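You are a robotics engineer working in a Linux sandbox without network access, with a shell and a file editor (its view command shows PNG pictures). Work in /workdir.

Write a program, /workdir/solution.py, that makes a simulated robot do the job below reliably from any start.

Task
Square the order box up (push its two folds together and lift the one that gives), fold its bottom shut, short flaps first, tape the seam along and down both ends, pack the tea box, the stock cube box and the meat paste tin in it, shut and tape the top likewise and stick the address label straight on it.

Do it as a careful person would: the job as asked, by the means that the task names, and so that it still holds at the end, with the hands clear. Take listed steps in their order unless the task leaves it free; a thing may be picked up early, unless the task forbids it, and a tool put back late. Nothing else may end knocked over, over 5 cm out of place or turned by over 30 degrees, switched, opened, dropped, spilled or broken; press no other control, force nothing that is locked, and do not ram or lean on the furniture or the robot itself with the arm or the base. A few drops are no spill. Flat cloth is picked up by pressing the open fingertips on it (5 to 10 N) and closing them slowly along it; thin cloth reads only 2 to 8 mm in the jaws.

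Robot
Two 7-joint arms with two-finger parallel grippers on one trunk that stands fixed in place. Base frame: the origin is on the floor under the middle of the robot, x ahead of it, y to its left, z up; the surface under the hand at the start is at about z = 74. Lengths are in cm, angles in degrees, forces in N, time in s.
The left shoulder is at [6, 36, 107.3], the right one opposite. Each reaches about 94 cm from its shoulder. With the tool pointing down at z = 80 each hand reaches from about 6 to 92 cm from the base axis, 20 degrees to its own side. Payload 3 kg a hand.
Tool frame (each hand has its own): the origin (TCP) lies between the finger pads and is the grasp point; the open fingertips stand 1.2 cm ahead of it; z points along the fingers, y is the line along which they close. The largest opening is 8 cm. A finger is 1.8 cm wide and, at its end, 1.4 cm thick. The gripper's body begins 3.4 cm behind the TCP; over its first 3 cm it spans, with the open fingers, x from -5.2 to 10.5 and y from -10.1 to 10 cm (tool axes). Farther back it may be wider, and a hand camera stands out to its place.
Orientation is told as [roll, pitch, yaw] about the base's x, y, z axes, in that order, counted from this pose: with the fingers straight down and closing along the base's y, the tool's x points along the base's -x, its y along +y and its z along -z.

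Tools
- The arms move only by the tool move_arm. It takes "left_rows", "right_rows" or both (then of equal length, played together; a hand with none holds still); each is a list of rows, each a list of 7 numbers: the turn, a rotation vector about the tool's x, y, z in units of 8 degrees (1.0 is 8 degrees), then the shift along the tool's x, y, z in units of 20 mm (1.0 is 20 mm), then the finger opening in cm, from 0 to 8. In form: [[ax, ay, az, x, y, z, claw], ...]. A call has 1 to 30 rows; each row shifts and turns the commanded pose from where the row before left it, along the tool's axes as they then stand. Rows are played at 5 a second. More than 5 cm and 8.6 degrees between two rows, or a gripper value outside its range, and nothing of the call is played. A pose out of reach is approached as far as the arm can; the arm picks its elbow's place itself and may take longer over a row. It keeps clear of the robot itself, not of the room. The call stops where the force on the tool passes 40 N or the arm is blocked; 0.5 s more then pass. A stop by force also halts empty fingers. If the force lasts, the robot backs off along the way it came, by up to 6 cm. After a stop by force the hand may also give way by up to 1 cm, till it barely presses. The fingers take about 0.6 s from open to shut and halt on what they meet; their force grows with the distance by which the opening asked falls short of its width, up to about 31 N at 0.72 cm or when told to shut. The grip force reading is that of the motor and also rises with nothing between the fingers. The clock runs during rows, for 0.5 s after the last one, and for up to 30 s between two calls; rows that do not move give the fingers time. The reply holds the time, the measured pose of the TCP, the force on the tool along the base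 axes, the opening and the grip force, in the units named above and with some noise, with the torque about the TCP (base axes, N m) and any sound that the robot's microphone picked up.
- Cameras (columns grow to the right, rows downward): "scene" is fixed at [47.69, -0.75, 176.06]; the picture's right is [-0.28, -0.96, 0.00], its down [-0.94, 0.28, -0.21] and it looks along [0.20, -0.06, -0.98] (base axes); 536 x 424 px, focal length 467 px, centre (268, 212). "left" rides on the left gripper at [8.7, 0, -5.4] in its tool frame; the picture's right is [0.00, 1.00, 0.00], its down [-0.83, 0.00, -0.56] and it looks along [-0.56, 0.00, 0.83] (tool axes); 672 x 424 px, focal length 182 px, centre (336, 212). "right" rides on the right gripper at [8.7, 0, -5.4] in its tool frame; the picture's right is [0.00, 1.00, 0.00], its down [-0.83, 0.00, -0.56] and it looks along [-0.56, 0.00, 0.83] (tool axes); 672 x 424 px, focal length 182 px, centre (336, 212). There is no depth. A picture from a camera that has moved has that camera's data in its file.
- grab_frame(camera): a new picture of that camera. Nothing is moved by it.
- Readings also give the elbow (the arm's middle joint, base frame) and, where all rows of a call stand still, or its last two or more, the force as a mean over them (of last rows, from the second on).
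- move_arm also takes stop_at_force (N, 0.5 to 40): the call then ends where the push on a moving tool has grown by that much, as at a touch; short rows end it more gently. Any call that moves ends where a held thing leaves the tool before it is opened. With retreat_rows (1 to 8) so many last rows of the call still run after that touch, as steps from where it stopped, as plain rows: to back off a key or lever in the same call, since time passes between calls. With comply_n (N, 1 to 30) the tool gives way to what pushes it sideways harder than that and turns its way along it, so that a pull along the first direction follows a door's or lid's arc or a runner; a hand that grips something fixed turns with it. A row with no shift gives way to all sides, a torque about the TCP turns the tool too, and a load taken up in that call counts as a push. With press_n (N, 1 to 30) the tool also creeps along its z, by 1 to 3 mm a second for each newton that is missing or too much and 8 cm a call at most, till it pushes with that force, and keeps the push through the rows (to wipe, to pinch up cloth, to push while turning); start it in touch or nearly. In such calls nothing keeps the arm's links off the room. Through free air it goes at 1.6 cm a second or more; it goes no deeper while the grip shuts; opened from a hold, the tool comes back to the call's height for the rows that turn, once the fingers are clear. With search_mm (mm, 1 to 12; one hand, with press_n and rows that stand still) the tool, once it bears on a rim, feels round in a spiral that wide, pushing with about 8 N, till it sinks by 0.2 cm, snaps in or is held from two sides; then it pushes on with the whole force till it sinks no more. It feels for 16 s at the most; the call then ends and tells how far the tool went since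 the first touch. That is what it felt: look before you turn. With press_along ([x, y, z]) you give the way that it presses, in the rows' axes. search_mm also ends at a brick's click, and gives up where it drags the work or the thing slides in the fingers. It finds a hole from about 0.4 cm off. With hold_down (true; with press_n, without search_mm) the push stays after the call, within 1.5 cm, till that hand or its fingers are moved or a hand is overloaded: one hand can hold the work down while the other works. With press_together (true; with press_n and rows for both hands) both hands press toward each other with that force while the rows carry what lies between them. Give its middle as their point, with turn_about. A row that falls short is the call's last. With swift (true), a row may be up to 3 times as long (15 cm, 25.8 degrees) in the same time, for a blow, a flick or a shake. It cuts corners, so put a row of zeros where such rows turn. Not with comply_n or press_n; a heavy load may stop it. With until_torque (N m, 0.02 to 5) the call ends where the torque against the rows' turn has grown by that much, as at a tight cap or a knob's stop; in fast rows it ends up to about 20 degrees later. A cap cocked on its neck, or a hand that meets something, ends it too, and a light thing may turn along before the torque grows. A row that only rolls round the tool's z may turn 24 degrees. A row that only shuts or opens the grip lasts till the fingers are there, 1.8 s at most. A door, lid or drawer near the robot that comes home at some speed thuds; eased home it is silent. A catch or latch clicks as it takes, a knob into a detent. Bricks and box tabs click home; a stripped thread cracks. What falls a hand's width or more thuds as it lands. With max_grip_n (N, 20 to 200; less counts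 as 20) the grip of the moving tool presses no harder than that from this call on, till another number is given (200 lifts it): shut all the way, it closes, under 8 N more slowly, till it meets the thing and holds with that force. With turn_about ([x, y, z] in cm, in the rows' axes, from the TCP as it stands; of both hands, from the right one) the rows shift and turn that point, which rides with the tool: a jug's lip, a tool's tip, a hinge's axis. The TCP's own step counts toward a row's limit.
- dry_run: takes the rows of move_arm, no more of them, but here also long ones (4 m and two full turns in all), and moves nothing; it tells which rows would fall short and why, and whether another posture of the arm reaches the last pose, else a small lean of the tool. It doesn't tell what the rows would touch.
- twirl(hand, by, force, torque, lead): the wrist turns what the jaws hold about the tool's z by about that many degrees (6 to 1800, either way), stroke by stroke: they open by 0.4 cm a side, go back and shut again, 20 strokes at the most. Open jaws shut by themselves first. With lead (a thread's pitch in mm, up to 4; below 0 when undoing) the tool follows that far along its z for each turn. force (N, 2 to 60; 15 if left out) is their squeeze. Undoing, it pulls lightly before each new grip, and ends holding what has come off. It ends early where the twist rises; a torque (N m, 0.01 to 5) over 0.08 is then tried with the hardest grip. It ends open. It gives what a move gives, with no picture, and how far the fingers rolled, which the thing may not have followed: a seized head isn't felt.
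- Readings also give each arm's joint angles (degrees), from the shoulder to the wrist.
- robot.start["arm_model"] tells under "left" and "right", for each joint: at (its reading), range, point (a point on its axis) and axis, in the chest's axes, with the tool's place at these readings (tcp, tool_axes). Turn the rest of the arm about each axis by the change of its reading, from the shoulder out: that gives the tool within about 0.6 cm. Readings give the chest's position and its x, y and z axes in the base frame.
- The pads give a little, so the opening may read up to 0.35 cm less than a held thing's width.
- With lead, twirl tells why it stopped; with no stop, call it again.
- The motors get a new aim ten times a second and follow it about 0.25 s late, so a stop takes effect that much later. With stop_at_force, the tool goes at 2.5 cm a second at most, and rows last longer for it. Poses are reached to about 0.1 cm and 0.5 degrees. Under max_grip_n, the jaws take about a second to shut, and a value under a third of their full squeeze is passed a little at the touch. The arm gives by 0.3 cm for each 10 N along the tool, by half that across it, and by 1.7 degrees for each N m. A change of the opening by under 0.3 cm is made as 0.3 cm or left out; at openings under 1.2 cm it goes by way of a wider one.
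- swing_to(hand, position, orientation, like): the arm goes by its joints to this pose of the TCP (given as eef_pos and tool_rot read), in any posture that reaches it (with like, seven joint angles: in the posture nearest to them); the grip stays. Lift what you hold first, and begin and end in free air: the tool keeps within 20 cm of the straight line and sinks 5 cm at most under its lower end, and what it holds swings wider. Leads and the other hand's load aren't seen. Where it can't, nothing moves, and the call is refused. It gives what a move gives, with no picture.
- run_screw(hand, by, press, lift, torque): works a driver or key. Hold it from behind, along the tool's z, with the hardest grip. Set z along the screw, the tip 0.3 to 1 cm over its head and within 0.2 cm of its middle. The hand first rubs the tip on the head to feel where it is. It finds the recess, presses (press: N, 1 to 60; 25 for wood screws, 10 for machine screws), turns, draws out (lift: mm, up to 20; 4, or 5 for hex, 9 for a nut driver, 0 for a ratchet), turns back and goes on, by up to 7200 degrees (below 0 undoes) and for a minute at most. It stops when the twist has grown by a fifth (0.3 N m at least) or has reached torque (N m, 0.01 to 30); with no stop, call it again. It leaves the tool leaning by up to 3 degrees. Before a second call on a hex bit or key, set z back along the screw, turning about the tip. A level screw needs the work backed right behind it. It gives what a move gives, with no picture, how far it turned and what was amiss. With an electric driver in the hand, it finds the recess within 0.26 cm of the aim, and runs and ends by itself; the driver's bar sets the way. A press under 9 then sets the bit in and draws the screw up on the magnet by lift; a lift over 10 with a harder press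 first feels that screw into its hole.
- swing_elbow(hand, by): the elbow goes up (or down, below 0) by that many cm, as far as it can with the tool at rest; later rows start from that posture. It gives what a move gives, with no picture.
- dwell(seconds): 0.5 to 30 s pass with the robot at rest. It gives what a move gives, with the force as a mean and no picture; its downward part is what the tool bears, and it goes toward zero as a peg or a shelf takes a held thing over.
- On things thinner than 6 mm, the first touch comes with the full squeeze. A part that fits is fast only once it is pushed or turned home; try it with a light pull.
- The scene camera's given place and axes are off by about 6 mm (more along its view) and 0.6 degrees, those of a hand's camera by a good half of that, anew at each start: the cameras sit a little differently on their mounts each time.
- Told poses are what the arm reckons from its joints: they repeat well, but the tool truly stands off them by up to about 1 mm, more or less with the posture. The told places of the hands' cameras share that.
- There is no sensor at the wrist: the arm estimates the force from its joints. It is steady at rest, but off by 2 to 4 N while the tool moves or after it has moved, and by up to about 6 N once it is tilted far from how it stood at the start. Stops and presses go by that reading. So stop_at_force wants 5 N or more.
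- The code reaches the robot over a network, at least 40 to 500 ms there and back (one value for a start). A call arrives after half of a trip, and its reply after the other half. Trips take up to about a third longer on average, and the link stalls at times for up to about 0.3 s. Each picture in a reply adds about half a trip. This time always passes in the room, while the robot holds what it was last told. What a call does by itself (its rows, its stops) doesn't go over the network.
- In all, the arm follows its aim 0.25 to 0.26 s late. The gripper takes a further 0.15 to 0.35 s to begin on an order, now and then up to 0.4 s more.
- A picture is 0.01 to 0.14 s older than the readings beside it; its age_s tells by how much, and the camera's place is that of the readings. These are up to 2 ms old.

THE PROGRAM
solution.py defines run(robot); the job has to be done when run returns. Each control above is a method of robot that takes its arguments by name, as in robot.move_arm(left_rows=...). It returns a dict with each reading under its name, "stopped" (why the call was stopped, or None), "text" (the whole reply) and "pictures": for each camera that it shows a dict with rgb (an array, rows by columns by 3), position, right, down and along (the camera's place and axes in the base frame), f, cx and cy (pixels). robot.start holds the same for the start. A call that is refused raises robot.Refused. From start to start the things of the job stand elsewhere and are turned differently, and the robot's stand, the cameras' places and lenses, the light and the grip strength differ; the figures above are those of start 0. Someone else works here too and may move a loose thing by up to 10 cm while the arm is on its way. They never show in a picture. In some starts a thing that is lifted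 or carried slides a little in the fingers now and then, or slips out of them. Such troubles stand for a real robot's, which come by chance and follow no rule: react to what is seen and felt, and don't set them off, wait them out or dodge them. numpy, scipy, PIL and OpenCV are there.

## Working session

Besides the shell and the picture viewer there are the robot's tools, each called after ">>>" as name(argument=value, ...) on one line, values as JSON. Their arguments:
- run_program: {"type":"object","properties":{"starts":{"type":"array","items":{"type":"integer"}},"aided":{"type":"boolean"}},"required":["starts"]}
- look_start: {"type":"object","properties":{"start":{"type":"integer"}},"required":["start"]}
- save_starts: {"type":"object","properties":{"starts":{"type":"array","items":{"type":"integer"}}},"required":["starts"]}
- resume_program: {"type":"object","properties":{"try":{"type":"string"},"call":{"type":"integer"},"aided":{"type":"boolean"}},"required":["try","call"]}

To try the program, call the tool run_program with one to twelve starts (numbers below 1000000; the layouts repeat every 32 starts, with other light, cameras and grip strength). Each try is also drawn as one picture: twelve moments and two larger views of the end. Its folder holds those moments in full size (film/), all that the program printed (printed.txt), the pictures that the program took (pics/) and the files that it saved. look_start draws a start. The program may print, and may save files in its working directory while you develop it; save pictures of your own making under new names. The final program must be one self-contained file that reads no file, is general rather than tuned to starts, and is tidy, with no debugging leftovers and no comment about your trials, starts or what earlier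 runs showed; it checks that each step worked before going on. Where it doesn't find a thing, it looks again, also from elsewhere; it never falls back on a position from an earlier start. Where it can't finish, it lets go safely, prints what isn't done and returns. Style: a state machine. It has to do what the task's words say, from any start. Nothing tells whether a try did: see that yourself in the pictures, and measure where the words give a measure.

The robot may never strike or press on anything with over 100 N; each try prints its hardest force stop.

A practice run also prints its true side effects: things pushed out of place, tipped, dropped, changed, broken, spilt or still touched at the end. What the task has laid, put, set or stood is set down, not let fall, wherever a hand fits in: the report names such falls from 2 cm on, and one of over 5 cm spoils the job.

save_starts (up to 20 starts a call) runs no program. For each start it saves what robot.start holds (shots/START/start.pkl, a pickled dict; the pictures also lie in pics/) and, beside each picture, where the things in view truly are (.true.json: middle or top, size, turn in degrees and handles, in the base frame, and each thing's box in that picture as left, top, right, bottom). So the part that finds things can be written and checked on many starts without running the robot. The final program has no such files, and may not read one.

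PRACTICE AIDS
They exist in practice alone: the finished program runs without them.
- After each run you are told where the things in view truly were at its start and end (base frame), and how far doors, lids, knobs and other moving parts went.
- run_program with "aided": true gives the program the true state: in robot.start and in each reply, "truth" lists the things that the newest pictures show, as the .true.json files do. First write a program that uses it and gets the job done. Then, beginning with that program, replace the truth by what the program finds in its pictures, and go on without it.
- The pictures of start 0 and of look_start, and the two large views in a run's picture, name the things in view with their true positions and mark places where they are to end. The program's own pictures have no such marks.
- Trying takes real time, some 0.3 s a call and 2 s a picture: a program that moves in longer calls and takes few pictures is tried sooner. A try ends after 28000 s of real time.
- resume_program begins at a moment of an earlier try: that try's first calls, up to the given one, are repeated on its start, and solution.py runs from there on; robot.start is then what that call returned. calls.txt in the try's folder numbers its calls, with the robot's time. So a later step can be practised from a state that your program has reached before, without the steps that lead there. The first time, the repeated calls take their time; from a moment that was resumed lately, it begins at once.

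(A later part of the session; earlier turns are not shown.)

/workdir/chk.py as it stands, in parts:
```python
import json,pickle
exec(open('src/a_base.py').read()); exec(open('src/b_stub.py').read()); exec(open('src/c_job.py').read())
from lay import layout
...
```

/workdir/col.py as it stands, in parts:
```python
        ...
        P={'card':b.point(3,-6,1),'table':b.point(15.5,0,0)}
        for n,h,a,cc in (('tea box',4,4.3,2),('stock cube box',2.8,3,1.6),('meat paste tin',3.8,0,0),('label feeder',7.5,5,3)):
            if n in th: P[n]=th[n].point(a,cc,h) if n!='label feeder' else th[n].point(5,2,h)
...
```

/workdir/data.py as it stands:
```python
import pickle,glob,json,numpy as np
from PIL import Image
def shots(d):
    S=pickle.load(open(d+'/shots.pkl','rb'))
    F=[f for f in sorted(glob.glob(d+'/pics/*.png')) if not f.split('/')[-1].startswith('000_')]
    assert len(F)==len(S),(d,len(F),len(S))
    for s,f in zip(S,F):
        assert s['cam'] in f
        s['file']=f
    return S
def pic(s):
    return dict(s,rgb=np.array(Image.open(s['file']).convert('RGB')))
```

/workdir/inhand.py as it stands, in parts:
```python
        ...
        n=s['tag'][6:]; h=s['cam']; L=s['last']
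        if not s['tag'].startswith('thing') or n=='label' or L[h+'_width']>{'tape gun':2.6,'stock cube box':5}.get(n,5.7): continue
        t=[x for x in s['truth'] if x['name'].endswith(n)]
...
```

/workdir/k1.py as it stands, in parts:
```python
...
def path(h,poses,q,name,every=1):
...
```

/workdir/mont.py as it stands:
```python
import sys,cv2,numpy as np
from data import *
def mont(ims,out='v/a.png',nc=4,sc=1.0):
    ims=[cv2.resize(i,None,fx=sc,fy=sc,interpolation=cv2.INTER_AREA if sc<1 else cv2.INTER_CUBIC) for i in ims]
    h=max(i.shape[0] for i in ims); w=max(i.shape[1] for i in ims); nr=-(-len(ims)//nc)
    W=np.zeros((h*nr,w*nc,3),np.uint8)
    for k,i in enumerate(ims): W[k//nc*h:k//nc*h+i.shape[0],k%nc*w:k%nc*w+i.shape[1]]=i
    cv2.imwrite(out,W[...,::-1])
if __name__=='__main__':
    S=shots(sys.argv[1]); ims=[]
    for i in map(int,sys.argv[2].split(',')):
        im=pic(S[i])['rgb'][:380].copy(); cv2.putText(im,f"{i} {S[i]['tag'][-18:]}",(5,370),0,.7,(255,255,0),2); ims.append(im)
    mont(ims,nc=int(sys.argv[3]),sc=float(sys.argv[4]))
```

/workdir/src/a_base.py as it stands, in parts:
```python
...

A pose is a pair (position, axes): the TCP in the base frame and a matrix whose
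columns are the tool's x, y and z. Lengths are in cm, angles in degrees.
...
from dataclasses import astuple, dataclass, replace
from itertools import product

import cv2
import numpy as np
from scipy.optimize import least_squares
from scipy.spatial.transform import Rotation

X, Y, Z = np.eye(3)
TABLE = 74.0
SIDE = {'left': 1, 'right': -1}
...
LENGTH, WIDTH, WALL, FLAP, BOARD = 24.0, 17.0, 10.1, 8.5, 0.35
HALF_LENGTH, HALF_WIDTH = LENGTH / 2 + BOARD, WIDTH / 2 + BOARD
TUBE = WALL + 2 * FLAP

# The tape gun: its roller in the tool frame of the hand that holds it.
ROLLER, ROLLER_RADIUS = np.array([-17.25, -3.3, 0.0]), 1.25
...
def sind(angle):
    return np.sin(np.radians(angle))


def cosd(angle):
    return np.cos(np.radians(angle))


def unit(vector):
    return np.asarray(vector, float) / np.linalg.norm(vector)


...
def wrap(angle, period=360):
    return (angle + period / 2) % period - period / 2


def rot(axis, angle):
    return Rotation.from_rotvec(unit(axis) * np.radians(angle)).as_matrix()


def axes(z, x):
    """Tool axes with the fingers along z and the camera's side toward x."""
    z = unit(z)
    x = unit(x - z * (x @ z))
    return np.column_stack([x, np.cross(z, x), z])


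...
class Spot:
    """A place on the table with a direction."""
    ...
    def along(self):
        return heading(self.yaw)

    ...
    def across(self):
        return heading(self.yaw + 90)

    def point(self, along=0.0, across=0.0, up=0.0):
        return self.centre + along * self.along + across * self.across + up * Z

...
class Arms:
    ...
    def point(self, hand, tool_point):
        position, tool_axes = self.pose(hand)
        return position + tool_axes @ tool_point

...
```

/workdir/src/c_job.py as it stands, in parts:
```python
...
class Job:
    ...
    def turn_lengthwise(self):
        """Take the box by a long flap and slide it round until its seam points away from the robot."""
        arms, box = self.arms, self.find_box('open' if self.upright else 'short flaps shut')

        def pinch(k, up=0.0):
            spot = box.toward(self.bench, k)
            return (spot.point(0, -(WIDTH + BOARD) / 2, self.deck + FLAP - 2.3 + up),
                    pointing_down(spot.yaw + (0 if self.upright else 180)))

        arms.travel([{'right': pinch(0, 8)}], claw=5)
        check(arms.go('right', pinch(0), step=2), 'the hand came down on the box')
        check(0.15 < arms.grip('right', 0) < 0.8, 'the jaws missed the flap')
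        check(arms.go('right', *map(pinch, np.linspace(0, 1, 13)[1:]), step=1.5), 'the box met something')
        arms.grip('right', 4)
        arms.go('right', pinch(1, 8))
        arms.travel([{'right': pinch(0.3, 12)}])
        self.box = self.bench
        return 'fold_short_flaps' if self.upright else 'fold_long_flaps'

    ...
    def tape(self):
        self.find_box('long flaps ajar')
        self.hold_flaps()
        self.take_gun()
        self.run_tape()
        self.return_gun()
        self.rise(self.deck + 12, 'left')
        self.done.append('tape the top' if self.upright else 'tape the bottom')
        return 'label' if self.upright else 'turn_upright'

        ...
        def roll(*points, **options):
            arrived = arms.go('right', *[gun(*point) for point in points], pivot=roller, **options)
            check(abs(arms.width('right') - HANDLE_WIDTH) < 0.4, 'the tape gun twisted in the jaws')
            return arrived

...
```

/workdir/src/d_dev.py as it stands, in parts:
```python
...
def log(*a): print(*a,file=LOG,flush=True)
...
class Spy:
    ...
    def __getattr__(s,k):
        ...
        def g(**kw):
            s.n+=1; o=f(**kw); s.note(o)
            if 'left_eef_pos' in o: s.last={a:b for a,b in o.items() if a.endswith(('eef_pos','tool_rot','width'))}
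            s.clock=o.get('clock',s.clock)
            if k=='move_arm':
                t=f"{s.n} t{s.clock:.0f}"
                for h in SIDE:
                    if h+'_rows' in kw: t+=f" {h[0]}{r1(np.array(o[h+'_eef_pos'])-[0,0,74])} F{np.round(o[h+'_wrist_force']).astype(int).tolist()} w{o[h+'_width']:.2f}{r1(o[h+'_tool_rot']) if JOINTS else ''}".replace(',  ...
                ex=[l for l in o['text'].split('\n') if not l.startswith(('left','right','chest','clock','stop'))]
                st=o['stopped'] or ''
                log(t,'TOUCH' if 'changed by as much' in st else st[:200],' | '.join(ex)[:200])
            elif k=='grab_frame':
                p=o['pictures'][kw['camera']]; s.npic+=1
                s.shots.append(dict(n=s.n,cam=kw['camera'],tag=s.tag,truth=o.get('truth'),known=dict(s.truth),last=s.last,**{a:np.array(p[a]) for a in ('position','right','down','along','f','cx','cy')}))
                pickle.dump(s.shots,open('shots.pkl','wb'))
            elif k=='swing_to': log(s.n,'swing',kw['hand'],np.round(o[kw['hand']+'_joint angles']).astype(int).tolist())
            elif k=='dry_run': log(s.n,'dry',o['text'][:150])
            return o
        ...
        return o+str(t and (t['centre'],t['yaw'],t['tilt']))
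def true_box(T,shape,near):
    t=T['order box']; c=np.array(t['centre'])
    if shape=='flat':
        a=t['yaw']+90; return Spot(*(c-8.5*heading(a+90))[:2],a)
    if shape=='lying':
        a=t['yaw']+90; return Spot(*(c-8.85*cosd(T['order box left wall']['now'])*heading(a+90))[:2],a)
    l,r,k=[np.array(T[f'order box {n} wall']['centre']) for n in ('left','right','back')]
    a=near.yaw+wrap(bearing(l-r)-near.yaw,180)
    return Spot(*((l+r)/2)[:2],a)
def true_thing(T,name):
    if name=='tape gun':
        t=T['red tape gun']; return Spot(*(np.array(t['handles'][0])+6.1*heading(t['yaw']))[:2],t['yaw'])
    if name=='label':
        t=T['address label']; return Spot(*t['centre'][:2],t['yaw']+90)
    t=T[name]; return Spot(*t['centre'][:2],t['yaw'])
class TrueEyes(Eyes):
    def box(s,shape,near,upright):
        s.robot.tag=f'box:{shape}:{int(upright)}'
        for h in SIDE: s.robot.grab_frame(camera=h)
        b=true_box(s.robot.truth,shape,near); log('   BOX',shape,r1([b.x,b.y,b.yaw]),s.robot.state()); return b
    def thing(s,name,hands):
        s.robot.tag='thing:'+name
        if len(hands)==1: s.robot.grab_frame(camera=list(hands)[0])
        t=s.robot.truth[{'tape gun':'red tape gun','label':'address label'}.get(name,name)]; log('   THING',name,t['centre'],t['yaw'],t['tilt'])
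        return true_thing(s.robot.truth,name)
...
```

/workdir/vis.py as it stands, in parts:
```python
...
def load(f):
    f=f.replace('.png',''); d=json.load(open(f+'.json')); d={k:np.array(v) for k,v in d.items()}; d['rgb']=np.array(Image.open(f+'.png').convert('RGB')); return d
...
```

View /workdir/v/a.png

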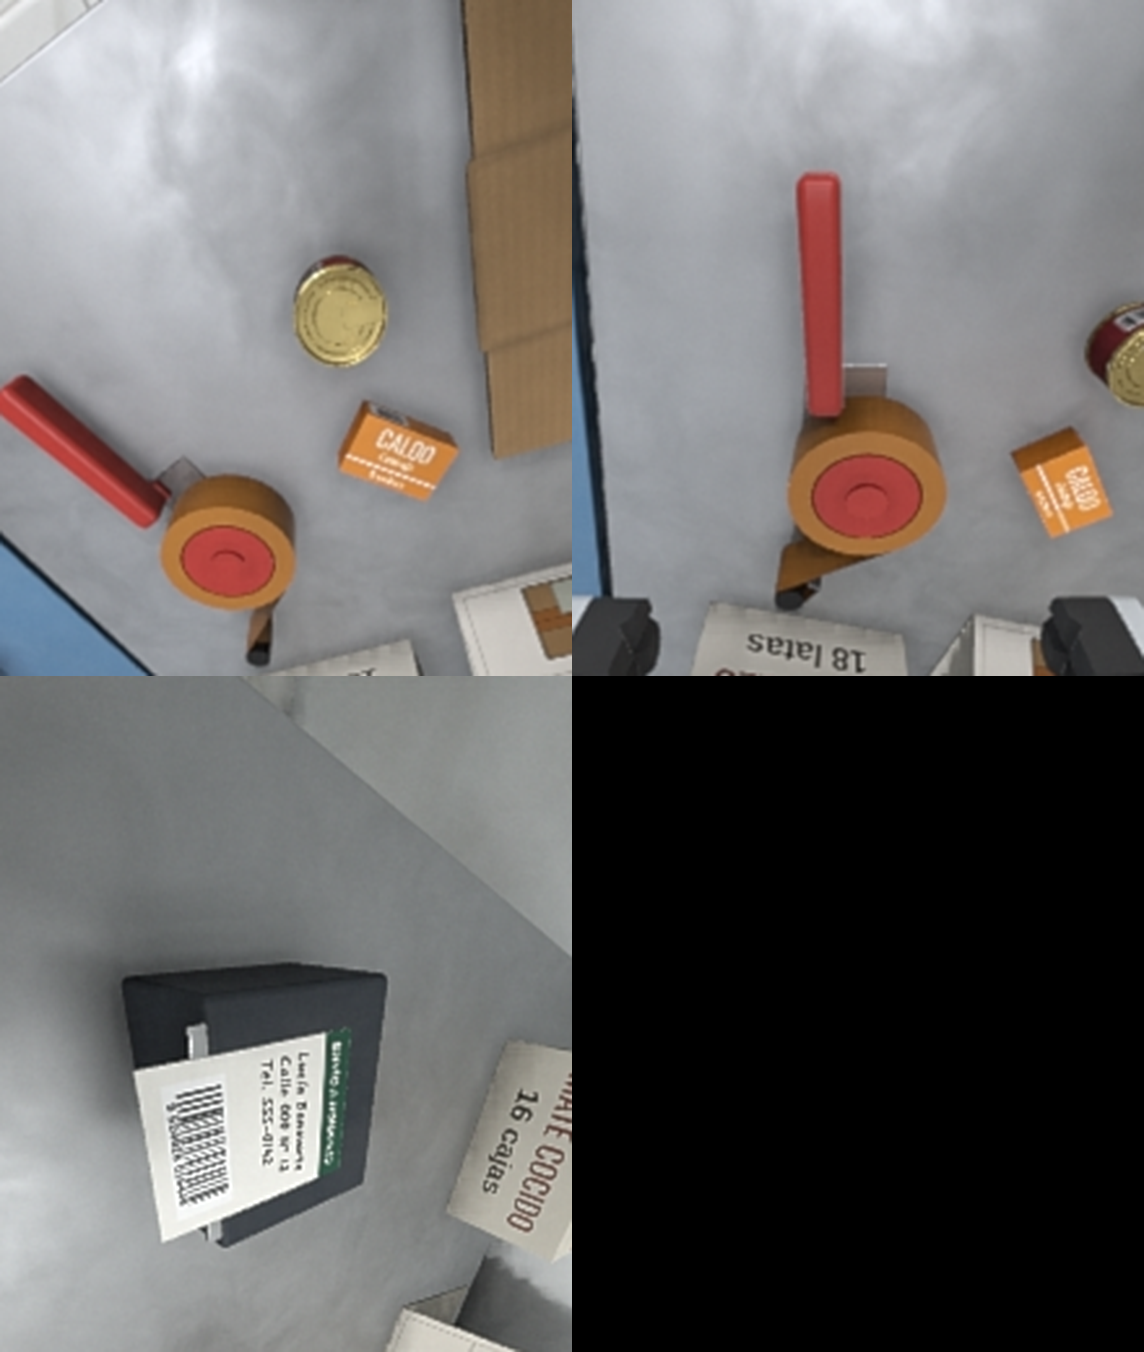

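```bash
cd /workdir; cat > src/b_vision.py <<'E'


# ------------------------------------------------------------------ models
# A model is a list of convex faces in the frame of its Spot: along, across, up.

def rectangle(length, width, along=0.0, across=0.0):
    return np.array([(1, 1), (-1, 1), (-1, -1), (1, -1)]) * (length / 2, width / 2) + (along, across)


def circle(radius, along=0.0, across=0.0):
    return np.array([(along + radius * cosd(a), across + radius * sind(a)) for a in range(0, 360, 18)])


def sheet(outline, height):
    return np.column_stack([outline, np.full(len(outline), height)])


def prism(outline, low, high):
    bottom, top = sheet(outline, low), sheet(outline, high)
    return [top] + [np.array([bottom[k - 1], bottom[k], top[k], top[k - 1]]) for k in range(len(top))]


def lying_tube(shear):
    lean, height = (WIDTH + BOARD) * cosd(shear) / 2, WIDTH * sind(shear) + 2 * BOARD
    half = LENGTH / 2 + BOARD * sind(shear)
    section = [(lean + half, 0), (lean - half, 0), (-lean - half, height), (-lean + half, height)]
    return [face[:, (2, 0, 1)] for face in prism(section, -TUBE / 2, TUBE / 2)]


def standing_box(deck, shear, *flap_angles):
    """The flaps are counted left, near, right, far; 0 is upright and 90 is shut."""
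    corners = rectangle(2 * HALF_LENGTH, 2 * HALF_WIDTH)
    corners[:, 0] += corners[:, 1] * cosd(shear)
    faces = prism(corners, 0, deck - BOARD)
    for start, end, angle in zip(faces[0], np.roll(faces[0], -1, axis=0), flap_angles):
        edge = unit(end - start)
        hinge = np.array([start + 0.5 * edge, end - 0.5 * edge]) + BOARD * sind(angle) * Z
        faces.append(np.vstack([hinge, hinge[::-1] + FLAP * (Z * cosd(angle) + np.cross(Z, edge) * sind(angle))]))
    return faces


FLAP_ANGLES = {'open': (0, 0, 0, 0), 'short flaps shut': (0, 90, 0, 90), 'long flaps ajar': (45, 90, 45, 90),
               'shut': (90, 90, 90, 90)}

SIZE = {'tea box': (10.0, 5.5, 4.0), 'stock cube box': (7.5, 4.8, 2.8), 'meat paste tin': (5.4, 5.4, 3.8)}

# The colour of each thing and the parts of it that have that colour.
LOOKS = {
    'tea box': ('green', prism(rectangle(10.0, 5.5), 0, 4.0)),
    'stock cube box': ('orange', prism(rectangle(7.5, 4.8), 0, 2.8)),
    'meat paste tin': ('gold', [sheet(circle(2.7), 3.8)]),
    'tape gun': ('red', prism(rectangle(13.6, 2.1, -6.1), 1.7, 4.1) + [sheet(circle(3.6, 6.9, 2.5), 5.4)]),
    'label feeder': ('dark', prism(rectangle(11.0, 11.0), 0, 7.3)),
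    'label': ('white', [sheet(rectangle(9.6, 7.6, -0.9), 0)]),
}


# ------------------------------------------------------------------ vision

def ramp(value, zero, one):
    return np.clip((value - zero) / (one - zero), 0, 1)


class View:
    """The part of a hand camera's picture that is clear of the fingers."""

    ROWS = 262
    # Hue, its tolerance, and the strengths at which a colour begins and is full.
    HUES = {'card': (55, 25, 0.06, 0.3), 'orange': (55, 20, 0.3, 0.6), 'gold': (85, 15, 0.08, 0.25),
            'green': (160, 25, 0.06, 0.25), 'red': (4, 18, 0.25, 0.6)}

    def __init__(self, hand, picture):
        self.hand = hand
        self.told = np.array(picture['position']), np.column_stack([picture[key] for key in ('right', 'down', 'along')])
        self.position, self.axes = self.told
        self.focal, self.centre = picture['f'], np.array([picture['cx'], picture['cy']]) - 0.5
        rgb = np.asarray(picture['rgb'], np.uint8)
        self.grey = cv2.cvtColor(rgb[:self.ROWS], cv2.COLOR_RGB2GRAY)
        # Colours are taken relative to the grey things in view, starting from the gripper's body.
        logs = np.log(cv2.GaussianBlur(rgb.astype(np.float32), (0, 0), 0.8) + 6)
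        chroma, light = -np.diff(logs, axis=2), logs.mean(axis=2)
        neutral = np.linalg.norm(chroma - np.median(chroma[-30:], axis=(0, 1)), axis=2) < 0.1
        chroma = (chroma - np.median(chroma[neutral], axis=0))[:self.ROWS]
        self.light = (light - np.median(light[neutral]))[:self.ROWS]
        self.hue = np.degrees(np.arctan2(chroma[..., 1], chroma[..., 0]))
        self.strength = np.linalg.norm(chroma, axis=2)
        self.maps = {}

    def correct(self, error):
        """Allow for the camera's seat on its mount: a shift and a turn in its own axes."""
        position, camera_axes = self.told
        self.position = position + camera_axes @ error[:3]
        self.axes = camera_axes @ Rotation.from_rotvec(error[3:], degrees=True).as_matrix()
        return self

    def project(self, points):
        local = (points - self.position) @ self.axes
        return self.centre + self.focal * local[..., :2] / np.maximum(local[..., 2:], 0.5)

    def colour_map(self, colour):
        """From 0 to 1, how much each pixel has that colour. Print is filled in."""
        if colour not in self.maps:
            if colour in self.HUES:
                hue, tolerance, faint, full = self.HUES[colour]
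                share = ramp(np.abs(wrap(self.hue - hue)), tolerance + 8, tolerance) * ramp(self.strength, faint, full)
            else:
                share = ramp(self.strength, 0.28, 0.16) * ramp(self.light, *{'dark': (-0.3, -0.6), 'white': (-0.1, 0.25)}[colour])
            size = 3 if colour in ('card', 'red', 'dark') else 7
            self.maps[colour] = cv2.morphologyEx(share.astype(np.float32), cv2.MORPH_CLOSE, np.ones((size, size)))
        return self.maps[colour]

    @staticmethod
    def sample(image, pixels, outside=0.0):
        return map_coordinates(image, [pixels[..., 1], pixels[..., 0]], order=1, cval=outside, output=float)

    def share(self, colour, points):
        return self.sample(self.colour_map(colour), self.project(points))

    def outline(self, faces, points, tangents):
        """Which points on the edges lie on the outline of the faces, and its outward normals there."""
        silhouette = np.zeros(np.add(self.grey.shape, 400), np.uint8)
        for face in faces:
            corners = np.clip(self.project(face) + 200, -9000, 9000)
            cv2.fillConvexPoly(silhouette, np.round(corners * 8).astype(np.int32), 1, shift=3)
        pixels = self.project(points)
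        normals = (self.project(points + 0.05 * tangents) - pixels) @ [[0, 1], [-1, 0]]
        normals /= np.linalg.norm(normals, axis=1, keepdims=True) + 1e-9
        behind, ahead = (self.sample(silhouette, pixels + 200 + side * 2 * normals) for side in (-1, 1))
        chosen = np.flatnonzero(np.abs(behind - ahead) > 0.9)
        return chosen, pixels[chosen], (normals * np.sign(behind - ahead)[:, None])[chosen]

    def edges(self, colour, pixels, normals, reach):
        """How far along each normal the colour ends; nan where it does not."""
        steps = np.arange(-reach - 2.5, reach + 2.51, 0.25)
        profiles = self.sample(self.colour_map(colour), pixels[:, None] + steps[:, None] * normals[:, None], np.nan)
        weights = np.sin(np.linspace(0, 2 * np.pi, 21))
        drops = np.nan_to_num(sliding_window_view(profiles, 21, axis=1) @ weights / weights[:10].sum())
        offsets = steps[10:-10]
        best = np.argmax(drops - 0.15 * np.abs(offsets) / reach, axis=1)
        return np.where(drops.max(axis=1, initial=0) > 0.3, offsets[best], np.nan)

    def features(self):
        """Rays in the camera's axes to the picture's key points, and their descriptors."""
        points, descriptors = cv2.SIFT_create(contrastThreshold=0.02, enable_precise_upscale=True).detectAndCompute(self.grey, None)
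        rays = sheet((np.array([point.pt for point in points]) - self.centre) / self.focal, 1)
        return (rays / np.linalg.norm(rays, axis=1, keepdims=True),
                np.sqrt(descriptors / descriptors.sum(axis=1, keepdims=True)))


def ray_gaps(first, second, first_rays, second_rays):
    """By what angle, in radians, rays from two views miss each other."""
    base = unit(second.position - first.position)
    first_rays, second_rays = first_rays @ first.axes.T, second_rays @ second.axes.T
    first_normals, second_normals = np.cross(base, first_rays), np.cross(base, second_rays)
    return ((first_normals * second_rays).sum(axis=-1)
            / np.sqrt((first_normals ** 2).sum(axis=-1) + (second_normals ** 2).sum(axis=-1)))


def search(views, colour, faces, spots, height):
    """The few most likely of the spots: the model has its colour there and its surroundings have not."""
    inside = np.vstack([face.mean(axis=0) + 0.8 * (np.vstack([face, (face + np.roll(face, 1, axis=0)) / 2]) - face.mean(axis=0))
                        for face in faces] + [face.mean(axis=0) for face in faces])
    low, high = inside.min(axis=0), inside.max(axis=0)
    around = sheet((low + high)[:2] / 2 + circle(1.0) * (0.7 * (high - low)[:2] + 2), (low + high)[2] / 2)
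    merits = []
    for part in np.array_split(spots, len(spots) // 1500 + 1):
        turns = Rotation.from_euler('z', part[:, 2:], degrees=True).as_matrix()
        points = np.vstack([inside, around]) @ turns.transpose(0, 2, 1) + sheet(part[:, :2], TABLE + height)[:, None]
        shares = sum(view.share(colour, points) for view in views)
        merits.extend(shares[:, :len(inside)].mean(axis=1) - 0.6 * shares[:, len(inside):].mean(axis=1))
    merits, found = np.array(merits), []
    while len(found) < 3 and merits.max() > 0.15:
        found.append(spots[np.argmax(merits)])
        merits[np.linalg.norm((spots - found[-1]) * (1, 1, 0.1), axis=1) < 3.5] = 0
    return found


def fit(views, colour, model, guess, height):
    """Move x, y, yaw and the model's own angles until its outline lies on the colour's edges.

    Returns them with the share of the outline that does, in each view.
    """
    def placed(values):
        turn = rot(Z, values[2])
        return [face @ turn.T + (values[0], values[1], TABLE + height) for face in model(*values[3:])]

    def sides(values):
        faces = placed(values)
        starts = np.vstack(faces)
        return starts, np.vstack([np.roll(face, -1, axis=0) for face in faces]) - starts

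    def edge_points(values):
        starts, spans = sides(values)
        return starts[owners] + fractions[:, None] * spans[owners]

    def misses(values):
        points = edge_points(values)
        return np.concatenate([((view.project(points[chosen]) - targets) * normals).sum(axis=1)
                               for view, chosen, targets, normals in matches] + [(values - guess)[2:] / 15])

    values = guess = np.array(guess, float)
    counts = np.ceil(np.linalg.norm(sides(values)[1], axis=1) / 0.9).astype(int)
    owners = np.repeat(np.arange(len(counts)), counts)
    fractions = np.concatenate([(np.arange(count) + 0.5) / count for count in counts])
    for reach in (14, 9, 6, 4, 3, 2):
        matches, support = [], []
        for view in views:
            chosen, pixels, normals = view.outline(placed(values), edge_points(values), sides(values)[1][owners])
            offsets = view.edges(colour, pixels, normals, reach)
            seen = np.isfinite(offsets)
            matches.append((view, chosen[seen], (pixels + offsets[:, None] * normals)[seen], normals[seen]))
            support.append(np.sum(np.abs(offsets[seen]) < reach) / max(len(chosen), 1))
        values = least_squares(misses, values, loss='cauchy', f_scale=reach / 3, max_nfev=8).x
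    return values, np.array(support)


def grid(xs, ys, yaws):
    return np.array(list(product(xs, ys, yaws)), float)


def around(spot, span, turn):
    offsets = np.arange(-span, span + 0.1, 1.5)
    return grid(spot.x + offsets, spot.y + offsets, spot.yaw + np.arange(-turn, turn + 1, 10))


class Eyes:
    """Finds things in the pictures of the two hand cameras."""

    def __init__(self, robot):
        self.robot = robot
        self.errors = {hand: np.zeros(6) for hand in SIDE}

    def look(self, *hands):
        return [View(hand, self.robot.grab_frame(camera=hand)['pictures'][hand]).correct(self.errors[hand])
                for hand in hands]

    def calibrate(self, views):
        """Find how the cameras sit on their mounts, from points that several views share."""
        matches = []
        for (first, (rays, looks)), (second, (other_rays, other_looks)) in combinations(
                [(view, view.features()) for view in views], 2):
            likeness = looks @ other_looks.T * (np.abs(ray_gaps(first, second, rays[:, None], other_rays)) < 0.03)
            partners = likeness.argmax(axis=1)
            second_best, best = np.sort(likeness, axis=1)[:, -2:].T
            sure = ((likeness.argmax(axis=0)[partners] == np.arange(len(rays)))
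                    & (best > 0.88) & (1 - best < 0.55 * (1 - second_best)))
            matches.append((first, second, rays[sure], other_rays[partners[sure]]))

        def misses(errors):
            self.errors = dict(zip(SIDE, errors.reshape(2, 6)))
            for view in views:
                view.correct(self.errors[view.hand])
            return np.concatenate([views[0].focal * ray_gaps(*match) for match in matches] + [0.6 * errors])

        errors = np.zeros(12)
        for scale in (2, 0.8, 0.3):
            errors = least_squares(misses, errors, loss='cauchy', f_scale=scale).x
        misses(errors)

    @staticmethod
    def locate(views, colour, model, spots, angles=(), height=0.0):
        """The best fit from among the spots, as (values, support)."""
        fits = [fit(views, colour, model, [*spot, *angles], height)
                for spot in search(views, colour, model(*angles), spots, height)]
        return max(fits, key=lambda found: found[1].sum(), default=(None, np.zeros(len(views))))
E
python - <<'E'
p='/workdir/src/a_base.py'; s=open(p).read()
s=s.replace('from itertools import product','from itertools import combinations, product').replace('''import numpy as np
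from scipy.optimize''','''import numpy as np
from numpy.lib.stride_tricks import sliding_window_view
from scipy.ndimage import map_coordinates
from scipy.optimize''')
open(p,'w').write(s)
E
cat > ev.py <<'E'
import sys,glob,time,os,pickle
exec(open('src/a_base.py').read()); exec(open('src/b_vision.py').read())
_d=open('src/d_dev.py').read(); exec(_d[_d.index('def true_box'):_d.index('class TrueEyes')])
from data import *
from mont import mont
np.set_printoptions(precision=2,suppress=True,linewidth=200)
def run_views(d):
    S=shots(d); E=Eyes(None); f=d+'/errors.pkl'
    if os.path.exists(f): E.errors=pickle.load(open(f,'rb'))
    else:
        E.calibrate([View(s['cam'],pic(s)) for s in S[:12]]); pickle.dump(E.errors,open(f,'wb'))
    return S,lambda i:View(S[i]['cam'],pic(S[i])).correct(E.errors[S[i]['cam']])
def draw(s,v,faces,values,height=0,sc=1,base=None):
    im=(pic(s)['rgb'][:262] if base is None else base).copy(); im=cv2.resize(im,None,fx=sc,fy=sc,interpolation=cv2.INTER_CUBIC)
    for f in faces:
        p=(v.project(f@rot(Z,values[2]).T+(values[0],values[1],TABLE+height))+.5)*sc-.5
        cv2.polylines(im,[np.round(np.clip(p,-5000,5000)*8).astype(np.int32)],True,(0,255,255),1,cv2.LINE_AA,3)
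    return im
def err(v,t,per=360): 
    d=np.array(v[:2])-[t.x,t.y]; return np.array([d@t.along[:2],d@t.across[:2],wrap(v[2]-t.yaw,per)])
E
cat > ev1.py <<'E'
from ev import *
R={}
for d in sorted(glob.glob('runs/062*')):
    S,V=run_views(d); yaw=0
    for i,s in enumerate(S):
        if s['tag'].startswith('box') and s['cam']=='left':
            _,shape,up=s['tag'].split(':'); T=S[i+1]['known']; deck=10.64 if up=='1' else 18.87
            t=true_box(T,shape,Spot(0,0,-45)); vs=[V(i),V(i+1)]; t0=time.time()
            near=Spot(t.x+4,t.y-5,t.yaw+7)
            if shape in('flat','lying'): m,a=lying_tube,((2,) if shape=='flat' else (63,))
            else: m,a=(lambda *a:standing_box(deck,*a)),(90,*FLAP_ANGLES[shape])
            v,q=Eyes.locate(vs,'card',m,around(near,12,20),a)
            R.setdefault(shape+up,[]).append(f"{d[14:]:>2} {i:2} {err(v,t)} {q} {np.round(v[3:])} {time.time()-t0:.1f}s")
for k,r in R.items(): print(k); print('\n'.join(r[:8]))
E
python ev1.py
```

```text
flat0
 0 12 [-0.13  0.34 -0.63] [0.85 0.99] [2.] 0.4s
 0 14 [-0.1  -0.29 -0.65] [0.27 0.25] [3.] 0.3s
15 12 [ 0.07  0.34 -0.21] [0.8  0.98] [2.] 0.4s
15 14 [-0.41 -0.52 -1.33] [0.23 0.25] [6.] 0.3s
16 12 [-0.02  0.01 -0.26] [0.92 0.97] [2.] 0.4s
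16 14 [ 0.01 -0.17 -0.2 ] [0.32 0.27] [3.] 0.4s
29 12 [ 0.03  0.36 -0.53] [0.79 0.98] [2.] 0.3s
29 14 [-0.02 -0.19 -0.49] [0.25 0.23] [3.] 0.2s
lying0
 0 16 [0.02 0.   0.06] [0.66 0.78] [63.] 0.4s
15 16 [ 0.06 -0.1  -0.  ] [0.66 0.76] [65.] 0.2s
16 16 [-0.03  0.04  0.54] [0.79 0.8 ] [64.] 0.3s
29 16 [ 0.2  -0.07  0.79] [0.72 0.74] [66.] 0.3s
 3 16 [0.15 0.08 0.99] [0.69 0.78] [65.] 0.4s
 5 16 [-0.07 -0.19  0.06] [0.63 0.7 ] [64.] 0.4s
open0
 0 18 [-0.09  0.12 -0.32] [0.88 0.95] [90. -1.  4. -1.  3.] 1.0s
15 18 [0.06 0.2  0.35] [0.64 0.8 ] [86.  1.  5. -3.  6.] 0.8s
29 18 [-0.15  0.24 -0.24] [0.8  0.89] [89. -0.  5. -1.  5.] 0.6s
 3 18 [-0.24  0.16 -0.59] [0.93 0.92] [91. -0.  5. -1.  4.] 0.5s
 5 18 [-0.08  0.23  0.38] [0.76 0.86] [88.  3.  8. -3.  9.] 0.9s
short flaps shut0
 0 20 [-0.27  0.15 -0.05] [0.67 0.94] [ 88.  -2. 195.   0. 182.] 0.9s
 0 22 [ 0.1   0.17 -0.55] [0.85 0.85] [ 88.   1.  90.  -1. 183.] 1.0s
15 20 [0.21 0.18 0.14] [0.82 0.5 ] [86. -2. 90. -4. 91.] 0.7s
15 22 [ 0.15 -0.13  0.14] [0.78 0.76] [ 88.   1.  90.  -1. 205.] 0.6s
29 20 [-0.02  0.17 -0.26] [0.81 0.66] [ 86.   0. 181.   2. 321.] 0.6s
29 22 [ 0.18  0.09 -0.98] [0.94 0.77] [ 89.   1.  90.  -0. 228.] 0.6s
 3 20 [-0.24  0.16 -0.33] [0.91 0.89] [ 88.   1.  91.   2. 181.] 0.6s
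 3 22 [ 0.05  0.2  -0.02] [0.86 0.91] [ 88.   3.  90.  -1. 184.] 0.7s
long flaps ajar0
 0 24 [ 0.12  0.11 -0.84] [0.84 0.85] [88. 46. 90. 45. 90.] 0.9s
15 24 [ 0.18 -0.14 -0.19] [0.91 0.74] [89. 43. 90. 46. 90.] 0.8s
29 24 [ 0.21 -0.01 -0.79] [0.83 0.6 ] [ 89.  47.  82.  47. 281.] 0.6s
 3 24 [ 0.09  0.3  -0.36] [0.87 0.91] [88. 46. 85. 45. 90.] 0.7s
 5 24 [ 0.12 -0.1  -1.23] [0.88 0.71] [89. 46. 83. 46. 90.] 0.6s
shut0
 0 31 [ 0.1   0.29 -0.41] [0.75 0.93] [ 88. 171.  81.  85.  92.] 1.0s
15 31 [0.17 0.11 0.54] [0.79 0.88] [88. 91. 85. 92. 90.] 0.6s
29 31 [-0.33 -0.12 -0.67] [0.68 0.83] [ 85.  71.  93. 170.  89.] 0.6s
 3 31 [ 0.13  0.24 -0.43] [0.9  0.87] [88. 90. 89. 86. 90.] 0.6s
 5 31 [ 0.15 -0.   -1.82] [0.8  0.61] [89. 88. 90. 98. 87.] 0.5s
open1
 0 33 [0.11 0.06 0.03] [0.87 0.95] [92.  1. -2.  1.  5.] 0.9s
 0 38 [0.21 0.06 0.15] [0.77 0.93] [92.  1. -2. -0.  5.] 0.8s
 0 43 [0.2  0.04 0.11] [0.81 0.95] [92.  1. -1. -0.  6.] 0.8s
 0 48 [0.21 0.06 0.04] [0.86 0.93] [92.  2. -1.  0.  6.] 0.8s
 0 50 [ 0.11  0.12 -0.75] [0.91 0.95] [93.  2. -1. -0.  6.] 1.0s
15 33 [ 0.03 -0.21  0.12] [0.92 0.87] [92. -2.  0.  2.  4.] 0.7s
29 33 [ 0.19 -0.09 -0.09] [0.91 0.93] [92. -0. -1.  3.  5.] 0.5s
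29 35 [ 0.18 -0.05 -0.02] [0.85 0.93] [92. -0. -0.  2.  6.] 0.6s
short flaps shut1
 0 52 [ 0.11  0.18 -0.28] [0.94 0.95] [ 92.   2.  90.  -1. 223.] 0.7s
long flaps ajar1
 0 54 [ 0.09  0.26 -0.29] [0.91 0.89] [92. 47. 85. 47. 90.] 0.5s
shut1
 0 61 [-0.    0.2  -0.52] [0.93 0.9 ] [ 93.  89.  93.  94. 183.] 0.5s
 0 64 [-0.27 -0.05 -0.09] [0.53 0.91] [ 91.  92.  90.  86. 184.] 0.5s
 0 66 [0.07 0.25 0.57] [0.67 0.93] [ 92. 200.  92.  88.  89.] 0.5s
 0 68 [-0.21  0.14 -0.47] [0.8  0.87] [ 91.  89.  90.  88. 188.] 0.6s
```

```bash
cd /workdir; python - <<'E'
p='src/b_vision.py'; s=open(p).read()
a=s.index('def lying_tube'); b=s.index('FLAP_ANGLES')
s=s[:a]+'''def section(shear):
    """The corners of the box, seen along its tube."""
    signs = rectangle(2, 2)
    return signs @ [[LENGTH / 2 + BOARD * sind(shear), 0], [HALF_WIDTH * cosd(shear), WIDTH / 2 * sind(shear) + BOARD]]


def flaps(rim, angles, outward=Z):
    """The flaps on a rim, counted left, near, right, far. At 0 they go on from the walls, at 90 they are shut."""
    faces = []
    for start, end, angle in zip(rim, np.roll(rim, -1, axis=0), angles):
        edge = unit(end - start)
        hinge = np.array([start + 0.5 * edge, end - 0.5 * edge]) + BOARD * sind(angle) * outward
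        faces.append(np.vstack([hinge, hinge[::-1] + FLAP * (outward * cosd(angle) + np.cross(Z, edge) * sind(angle))]))
    return faces


def lying_tube(shear):
    corners = section(shear)
    faces = prism(corners, -WALL / 2, WALL / 2)[1:]
    for end in (-1, 1):
        faces += flaps(sheet(corners, end * WALL / 2), np.zeros(4), end * Z)
    return [face[:, (2, 0, 1)] * (1, -1, 1) + corners[0, 1] * Z for face in faces]


def standing_box(deck, shear, *flap_angles):
    faces = prism(section(shear), 0, deck - BOARD)
    return faces + flaps(faces[0], flap_angles)


'''+s[b:]
s=s.replace('''            support.append(np.sum(np.abs(offsets[seen]) < reach) / max(len(chosen), 1))
        values = least_squares(misses, values, loss='cauchy', f_scale=reach / 3, max_nfev=8).x''','''            in_picture = np.isfinite(view.sample(view.light, pixels, np.nan))
            support.append(np.sum(np.abs(offsets[seen]) < reach) / max(in_picture.sum(), len(chosen) / 2, 1))
        values = least_squares(misses, values, bounds=(guess - 20, guess + 20), loss='cauchy', f_scale=reach / 3, max_nfev=8).x''')
open(p,'w').write(s)
E
cat > ev2.py <<'E'
from ev import *
ims=[]
for d,i,crop in (('062_start15',12,(100,0,500,200)),('062_start15',14,(150,120,550,262)),('062_start15',16,(100,0,500,200)),('062_start15',18,(100,30,500,262))):
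    S,V=run_views('runs/'+d); s=S[i]
    _,shape,up=s['tag'].split(':'); T=S[i+1]['known']; deck=10.64 if up=='1' else 18.87
    t=true_box(T,shape,Spot(0,0,-45)); vs=[V(i),V(i+1)]
    if shape in('flat','lying'): m,a=lying_tube,((2,) if shape=='flat' else (63,))
    else: m,a=(lambda *a:standing_box(deck,*a)),(90,*FLAP_ANGLES[shape])
    v,q=Eyes.locate(vs,'card',m,around(t,12,20),a); print(err(v,t),q,v[3:])
    for k in (0,1):
        c=np.array(crop)+(np.array([130,0,130,0]) if k and i!=14 else np.array([-80,0,-80,0]) if i!=14 else 0); im=draw(S[i+k],vs[k],m(*v[3:]),v,sc=2); ims.append(im[2*c[1]:2*c[3],2*c[0]:2*c[2]])
mont(ims,nc=2)
E
python ev2.py
```

```text
[ 0.06  0.24 -0.08] [0.76 0.98] [2.27]
[ 0.17 -0.48  0.18] [0.68 0.51] [5.62]
[0.06 0.02 0.  ] [0.79 0.84] [65.2]
[0.04 0.19 0.36] [0.76 0.72] [86.27  0.35  5.24 -3.19  5.9 ]
```

View /workdir/v/a.png

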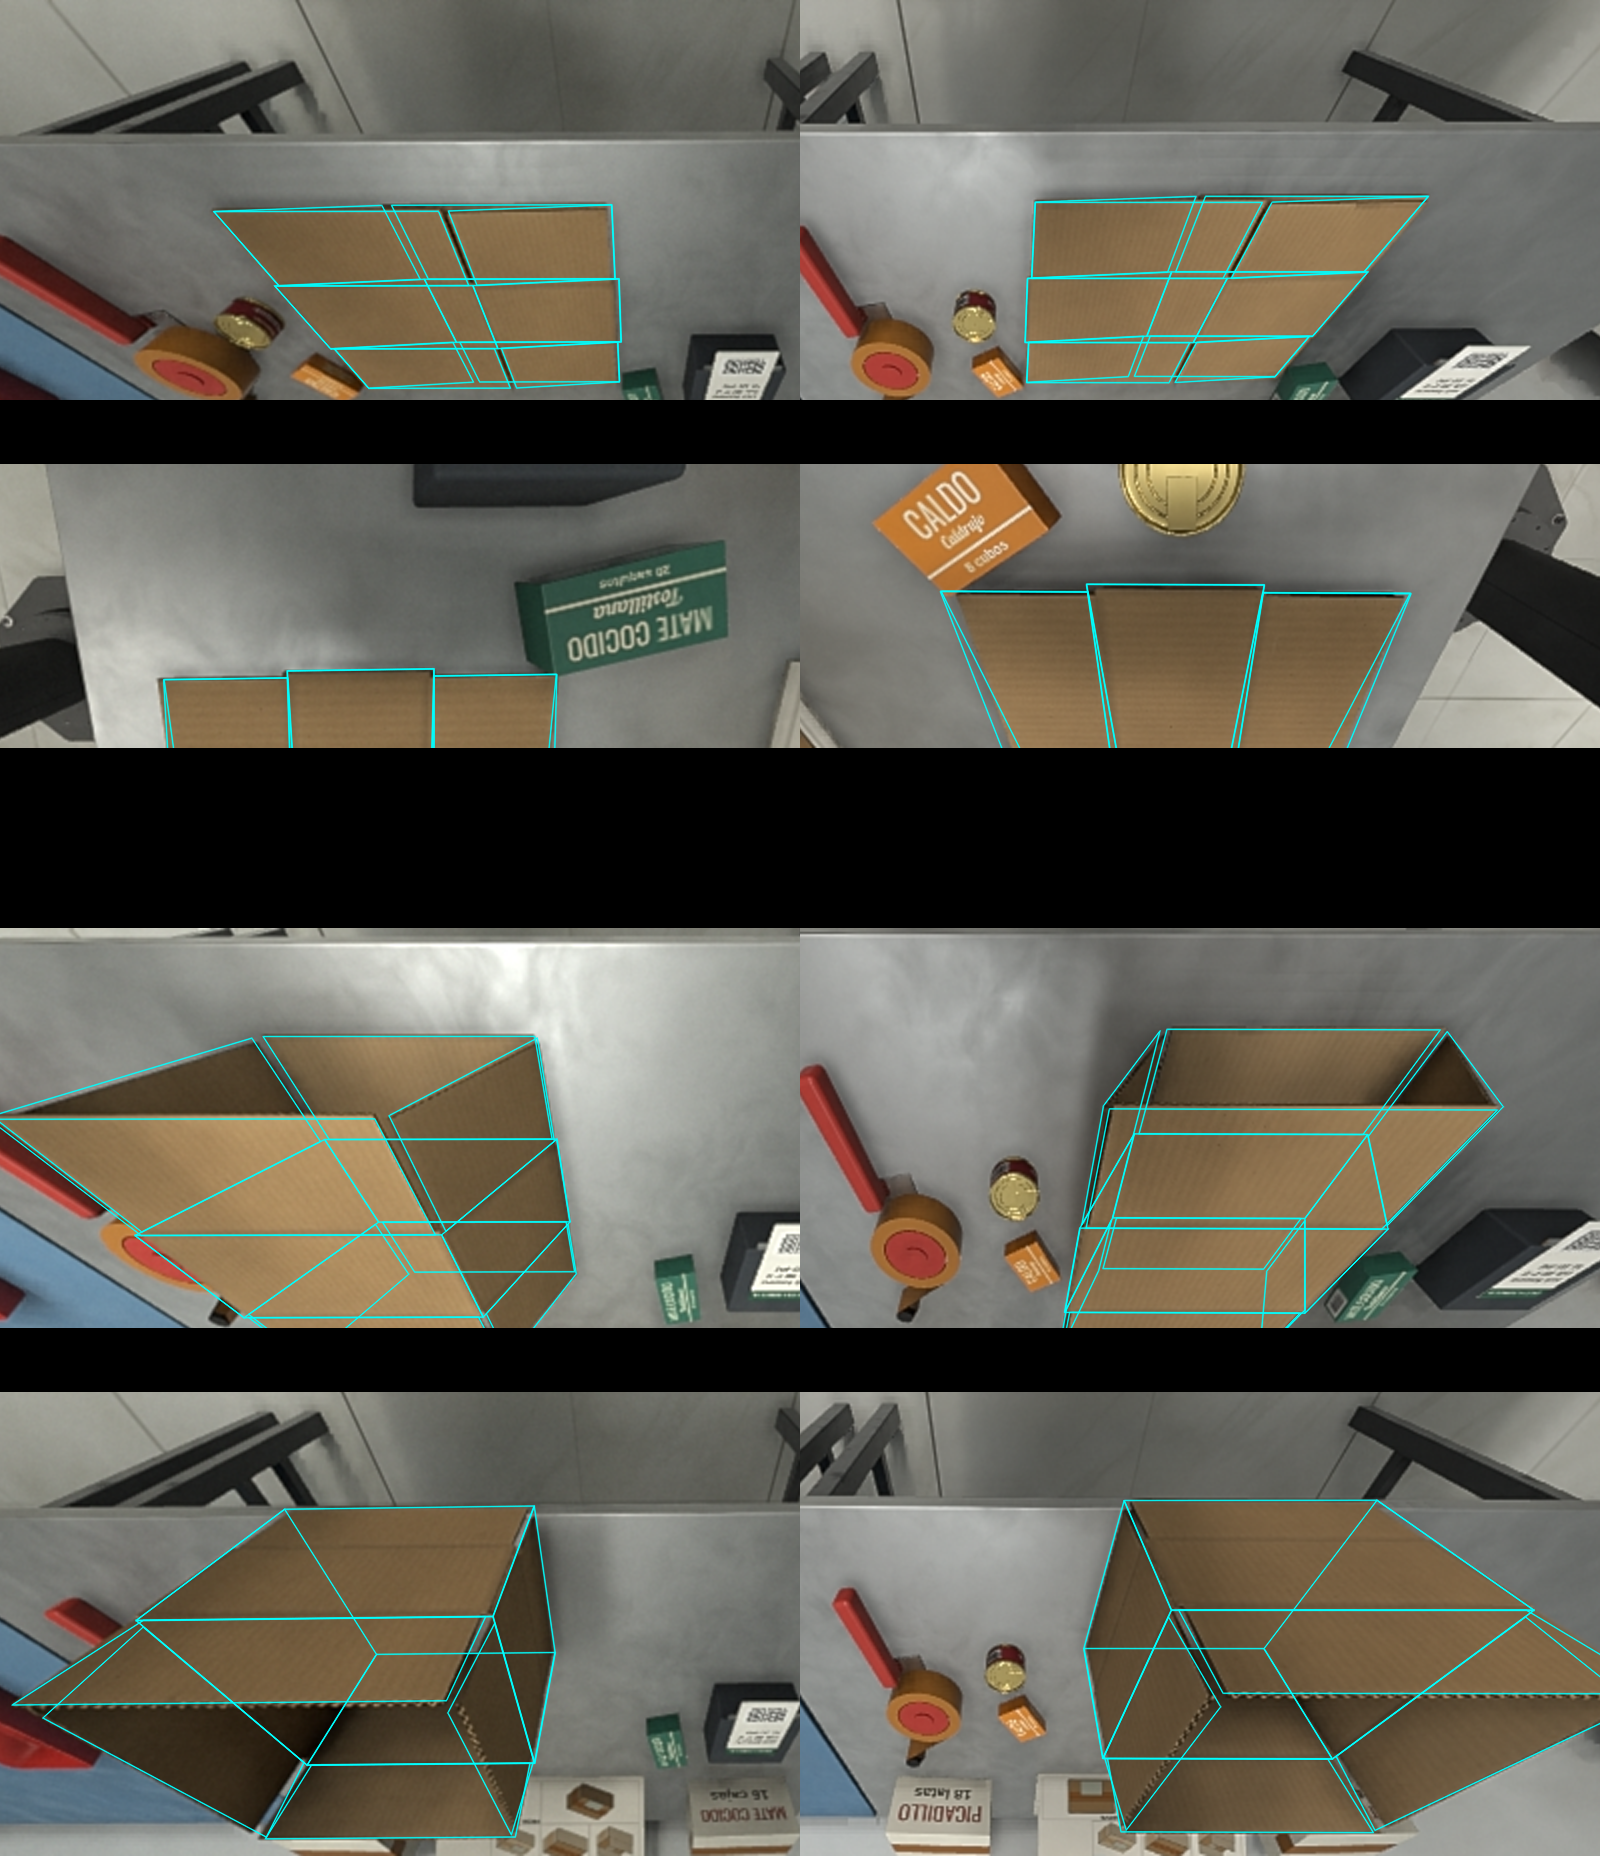

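```bash
cd /workdir; cat > ev3.py <<'E'
from ev import *
R={}
def tt(T,n):
    t=true_thing(T,n)
    if n=='label feeder': t.yaw+=90
    return t
PER={'tea box':180,'stock cube box':180,'meat paste tin':1e-3,'label feeder':90}
YAWS={'tea box':range(0,180,22),'stock cube box':range(0,180,22),'meat paste tin':[0],'label feeder':range(-30,31,15),'tape gun':range(-40,41,8)}
for d in sorted(glob.glob('runs/062*')):
    S,V=run_views(d); vs=[V(12),V(13)]; T=S[-1]['known']; T={**T,**S[15]['known']}
    for n in LOOKS:
        t=tt(T,n); c,f=LOOKS[n]; t0=time.time(); h=0
        if n=='label': sp=around(Spot(t.x+1,t.y+1,t.yaw+4),3,10); h=7.5
        else: sp=grid(np.arange(44,94,1.5),np.arange(-72,50,1.5),YAWS[n])
        v,q=Eyes.locate(vs,c,lambda:f,sp,(),h)
        R.setdefault(n,[]).append(f"{d[14:]:>2} {err(v,t,PER.get(n,360)) if v is not None else None} {q} {time.time()-t0:.1f}s")
    for i,s in enumerate(S):
        if s['tag'].startswith('thing'):
            n=s['tag'][6:]; L=s['last']
            if L[s['cam']+'_width']<(7.9 if n!='label' else 1) and not (n in SIZE and L[s['cam']+'_width']>SIZE[n][1]+.3): continue
            tr=s['known'][{'tape gun':'red tape gun','label':'address label'}.get(n,n)]; t=tt(s['known'],n); c,f=LOOKS[n]
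            h=7.5 if n=='label' else (0.7 if n in SIZE and tr['centre'][2]>74.3+SIZE[n][2]/2 else 0)
            v,q=Eyes.locate([V(i)],c,lambda:f,around(Spot(t.x+3,t.y-2,t.yaw+4),12,20),(),h)
            R.setdefault(n+' close',[]).append(f"{d[14:]:>2} {i} h{h} {err(v,t,PER.get(n,360)) if v is not None else None} {q}")
for k,r in R.items(): print(k); print('\n'.join(r[:9]))
E
python ev3.py
```

```text
tea box
 0 [-0.16  0.09 -0.44] [0.98 1.  ] 0.4s
15 [ 0.01 -0.01 -0.28] [1.   0.83] 0.4s
16 [-0.03  0.17 -0.74] [0.91 1.  ] 0.3s
29 [ 0.02 -0.12 -0.15] [0.9  0.93] 0.3s
 3 [-0.13  0.18 -0.91] [1. 1.] 0.3s
 5 [ 0.   -0.01  1.  ] [0.86 0.77] 0.3s
stock cube box
 0 [ -9.63 -10.    24.36] [0.46 0.46] 0.4s
15 [12.74  8.84 60.73] [0.58 0.51] 0.4s
16 [-24.19  28.86   7.44] [0.49 0.46] 0.4s
29 [  6.24 -15.12  81.09] [0.5  0.54] 0.4s
 3 [ -2.35 -20.46  65.  ] [0.47 0.52] 0.4s
 5 [ -4.97 -13.32  -8.06] [0.56 0.49] 0.5s
meat paste tin
 0 [ 0.17 -0.12  0.  ] [1. 1.] 0.2s
15 [-0.01 -0.01 -0.  ] [1. 1.] 0.1s
16 [-0.02  0.05  0.  ] [0.6 1. ] 0.1s
29 [-0.1   0.19  0.  ] [1. 1.] 0.1s
 3 [ 0.18  0.08 -0.  ] [0.8 1. ] 0.1s
 5 [-0.29 -0.16  0.  ] [1. 1.] 0.1s
tape gun
 0 [0.01 0.11 1.03] [0.98 0.81] 0.7s
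15 [ 0.14 -0.06  1.07] [0.87 0.87] 0.9s
16 [0.16 0.09 1.37] [0.97 0.86] 0.8s
29 [0.1  0.09 1.58] [0.98 0.86] 0.8s
 3 [-0.04  0.13  1.73] [0.5  0.87] 0.6s
 5 [-0.24  0.13  1.51] [0.85 0.89] 0.9s
label feeder
 0 [ 0.45 -0.36  0.4 ] [0.65 0.67] 0.4s
15 [ 0.37  0.42 -0.48] [0.61 0.61] 0.3s
16 [ 0.1   0.33 10.  ] [0.73 0.49] 0.3s
29 [ 0.46  0.52 -1.04] [0.68 0.53] 0.3s
 3 [ 0.3   0.78 -0.41] [0.7  0.58] 0.3s
 5 [ 0.22  0.3  -1.08] [0.68 0.53] 0.3s
label
 0 [0.12 0.08 0.24] [1.   0.82] 0.1s
15 [0.04 0.02 0.2 ] [1. 1.] 0.1s
16 [-0.02  0.14 -0.15] [1. 1.] 0.1s
29 [ 0.07 -0.05 -0.42] [1. 1.] 0.1s
 3 [-0.03  0.12  0.67] [1. 1.] 0.1s
 5 [ 0.02  0.05 -0.38] [1. 1.] 0.1s
tape gun close
 0 26 h0 [-0.06  0.09  0.43] [0.83]
 0 56 h0 [-0.11  0.22  0.9 ] [0.81]
15 26 h0 [0.04 0.   0.57] [0.81]
29 26 h0 [0.11 0.18 0.82] [0.81]
 3 26 h0 [-0.1   0.1   0.94] [0.84]
 5 26 h0 [-0.14  0.13  0.7 ] [0.85]
stock cube box close
 0 35 h0 [ 0.1   0.09 -0.44] [0.78]
 0 37 h0.7 [ 0.01  0.11 -0.2 ] [1.]
29 37 h0 [ 0.13  0.1  -0.24] [0.79]
29 39 h0.7 [ 0.03 -0.22 -0.33] [0.73]
 3 35 h0 [0.06 0.04 0.65] [0.76]
 3 37 h0.7 [-0.    0.04 -0.22] [1.]
 5 37 h0 [ 0.04  0.03 -0.64] [0.81]
 5 39 h0.7 [ 0.04 -0.24  0.21] [0.91]
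meat paste tin close
 0 40 h0 [0.2  0.13 0.  ] [1.]
 0 42 h0.7 [ 0.03 -0.26  0.  ] [1.]
29 42 h0 [-0.09  0.   -0.  ] [0.95]
29 44 h0.7 [-0.08  0.18  0.  ] [0.95]
 3 40 h0 [0.14 0.16 0.  ] [1.]
 3 42 h0.7 [ 0.17 -0.18  0.  ] [0.95]
 5 42 h0 [-0.26 -0.    0.  ] [1.]
tea box close
 0 45 h0 [ 0.13  0.02 -0.41] [0.91]
 0 47 h0.7 [-0.32 -0.06  1.37] [0.54]
29 49 h0 [-0.11 -0.02  0.64] [0.96]
 3 45 h0 [-0.02  0.14 -0.63] [1.]
 3 47 h0.7 [-0.15  0.02 -2.4 ] [0.61]
label close
 0 63 h7.5 [ 0.07 -0.01 -0.03] [1.]
```

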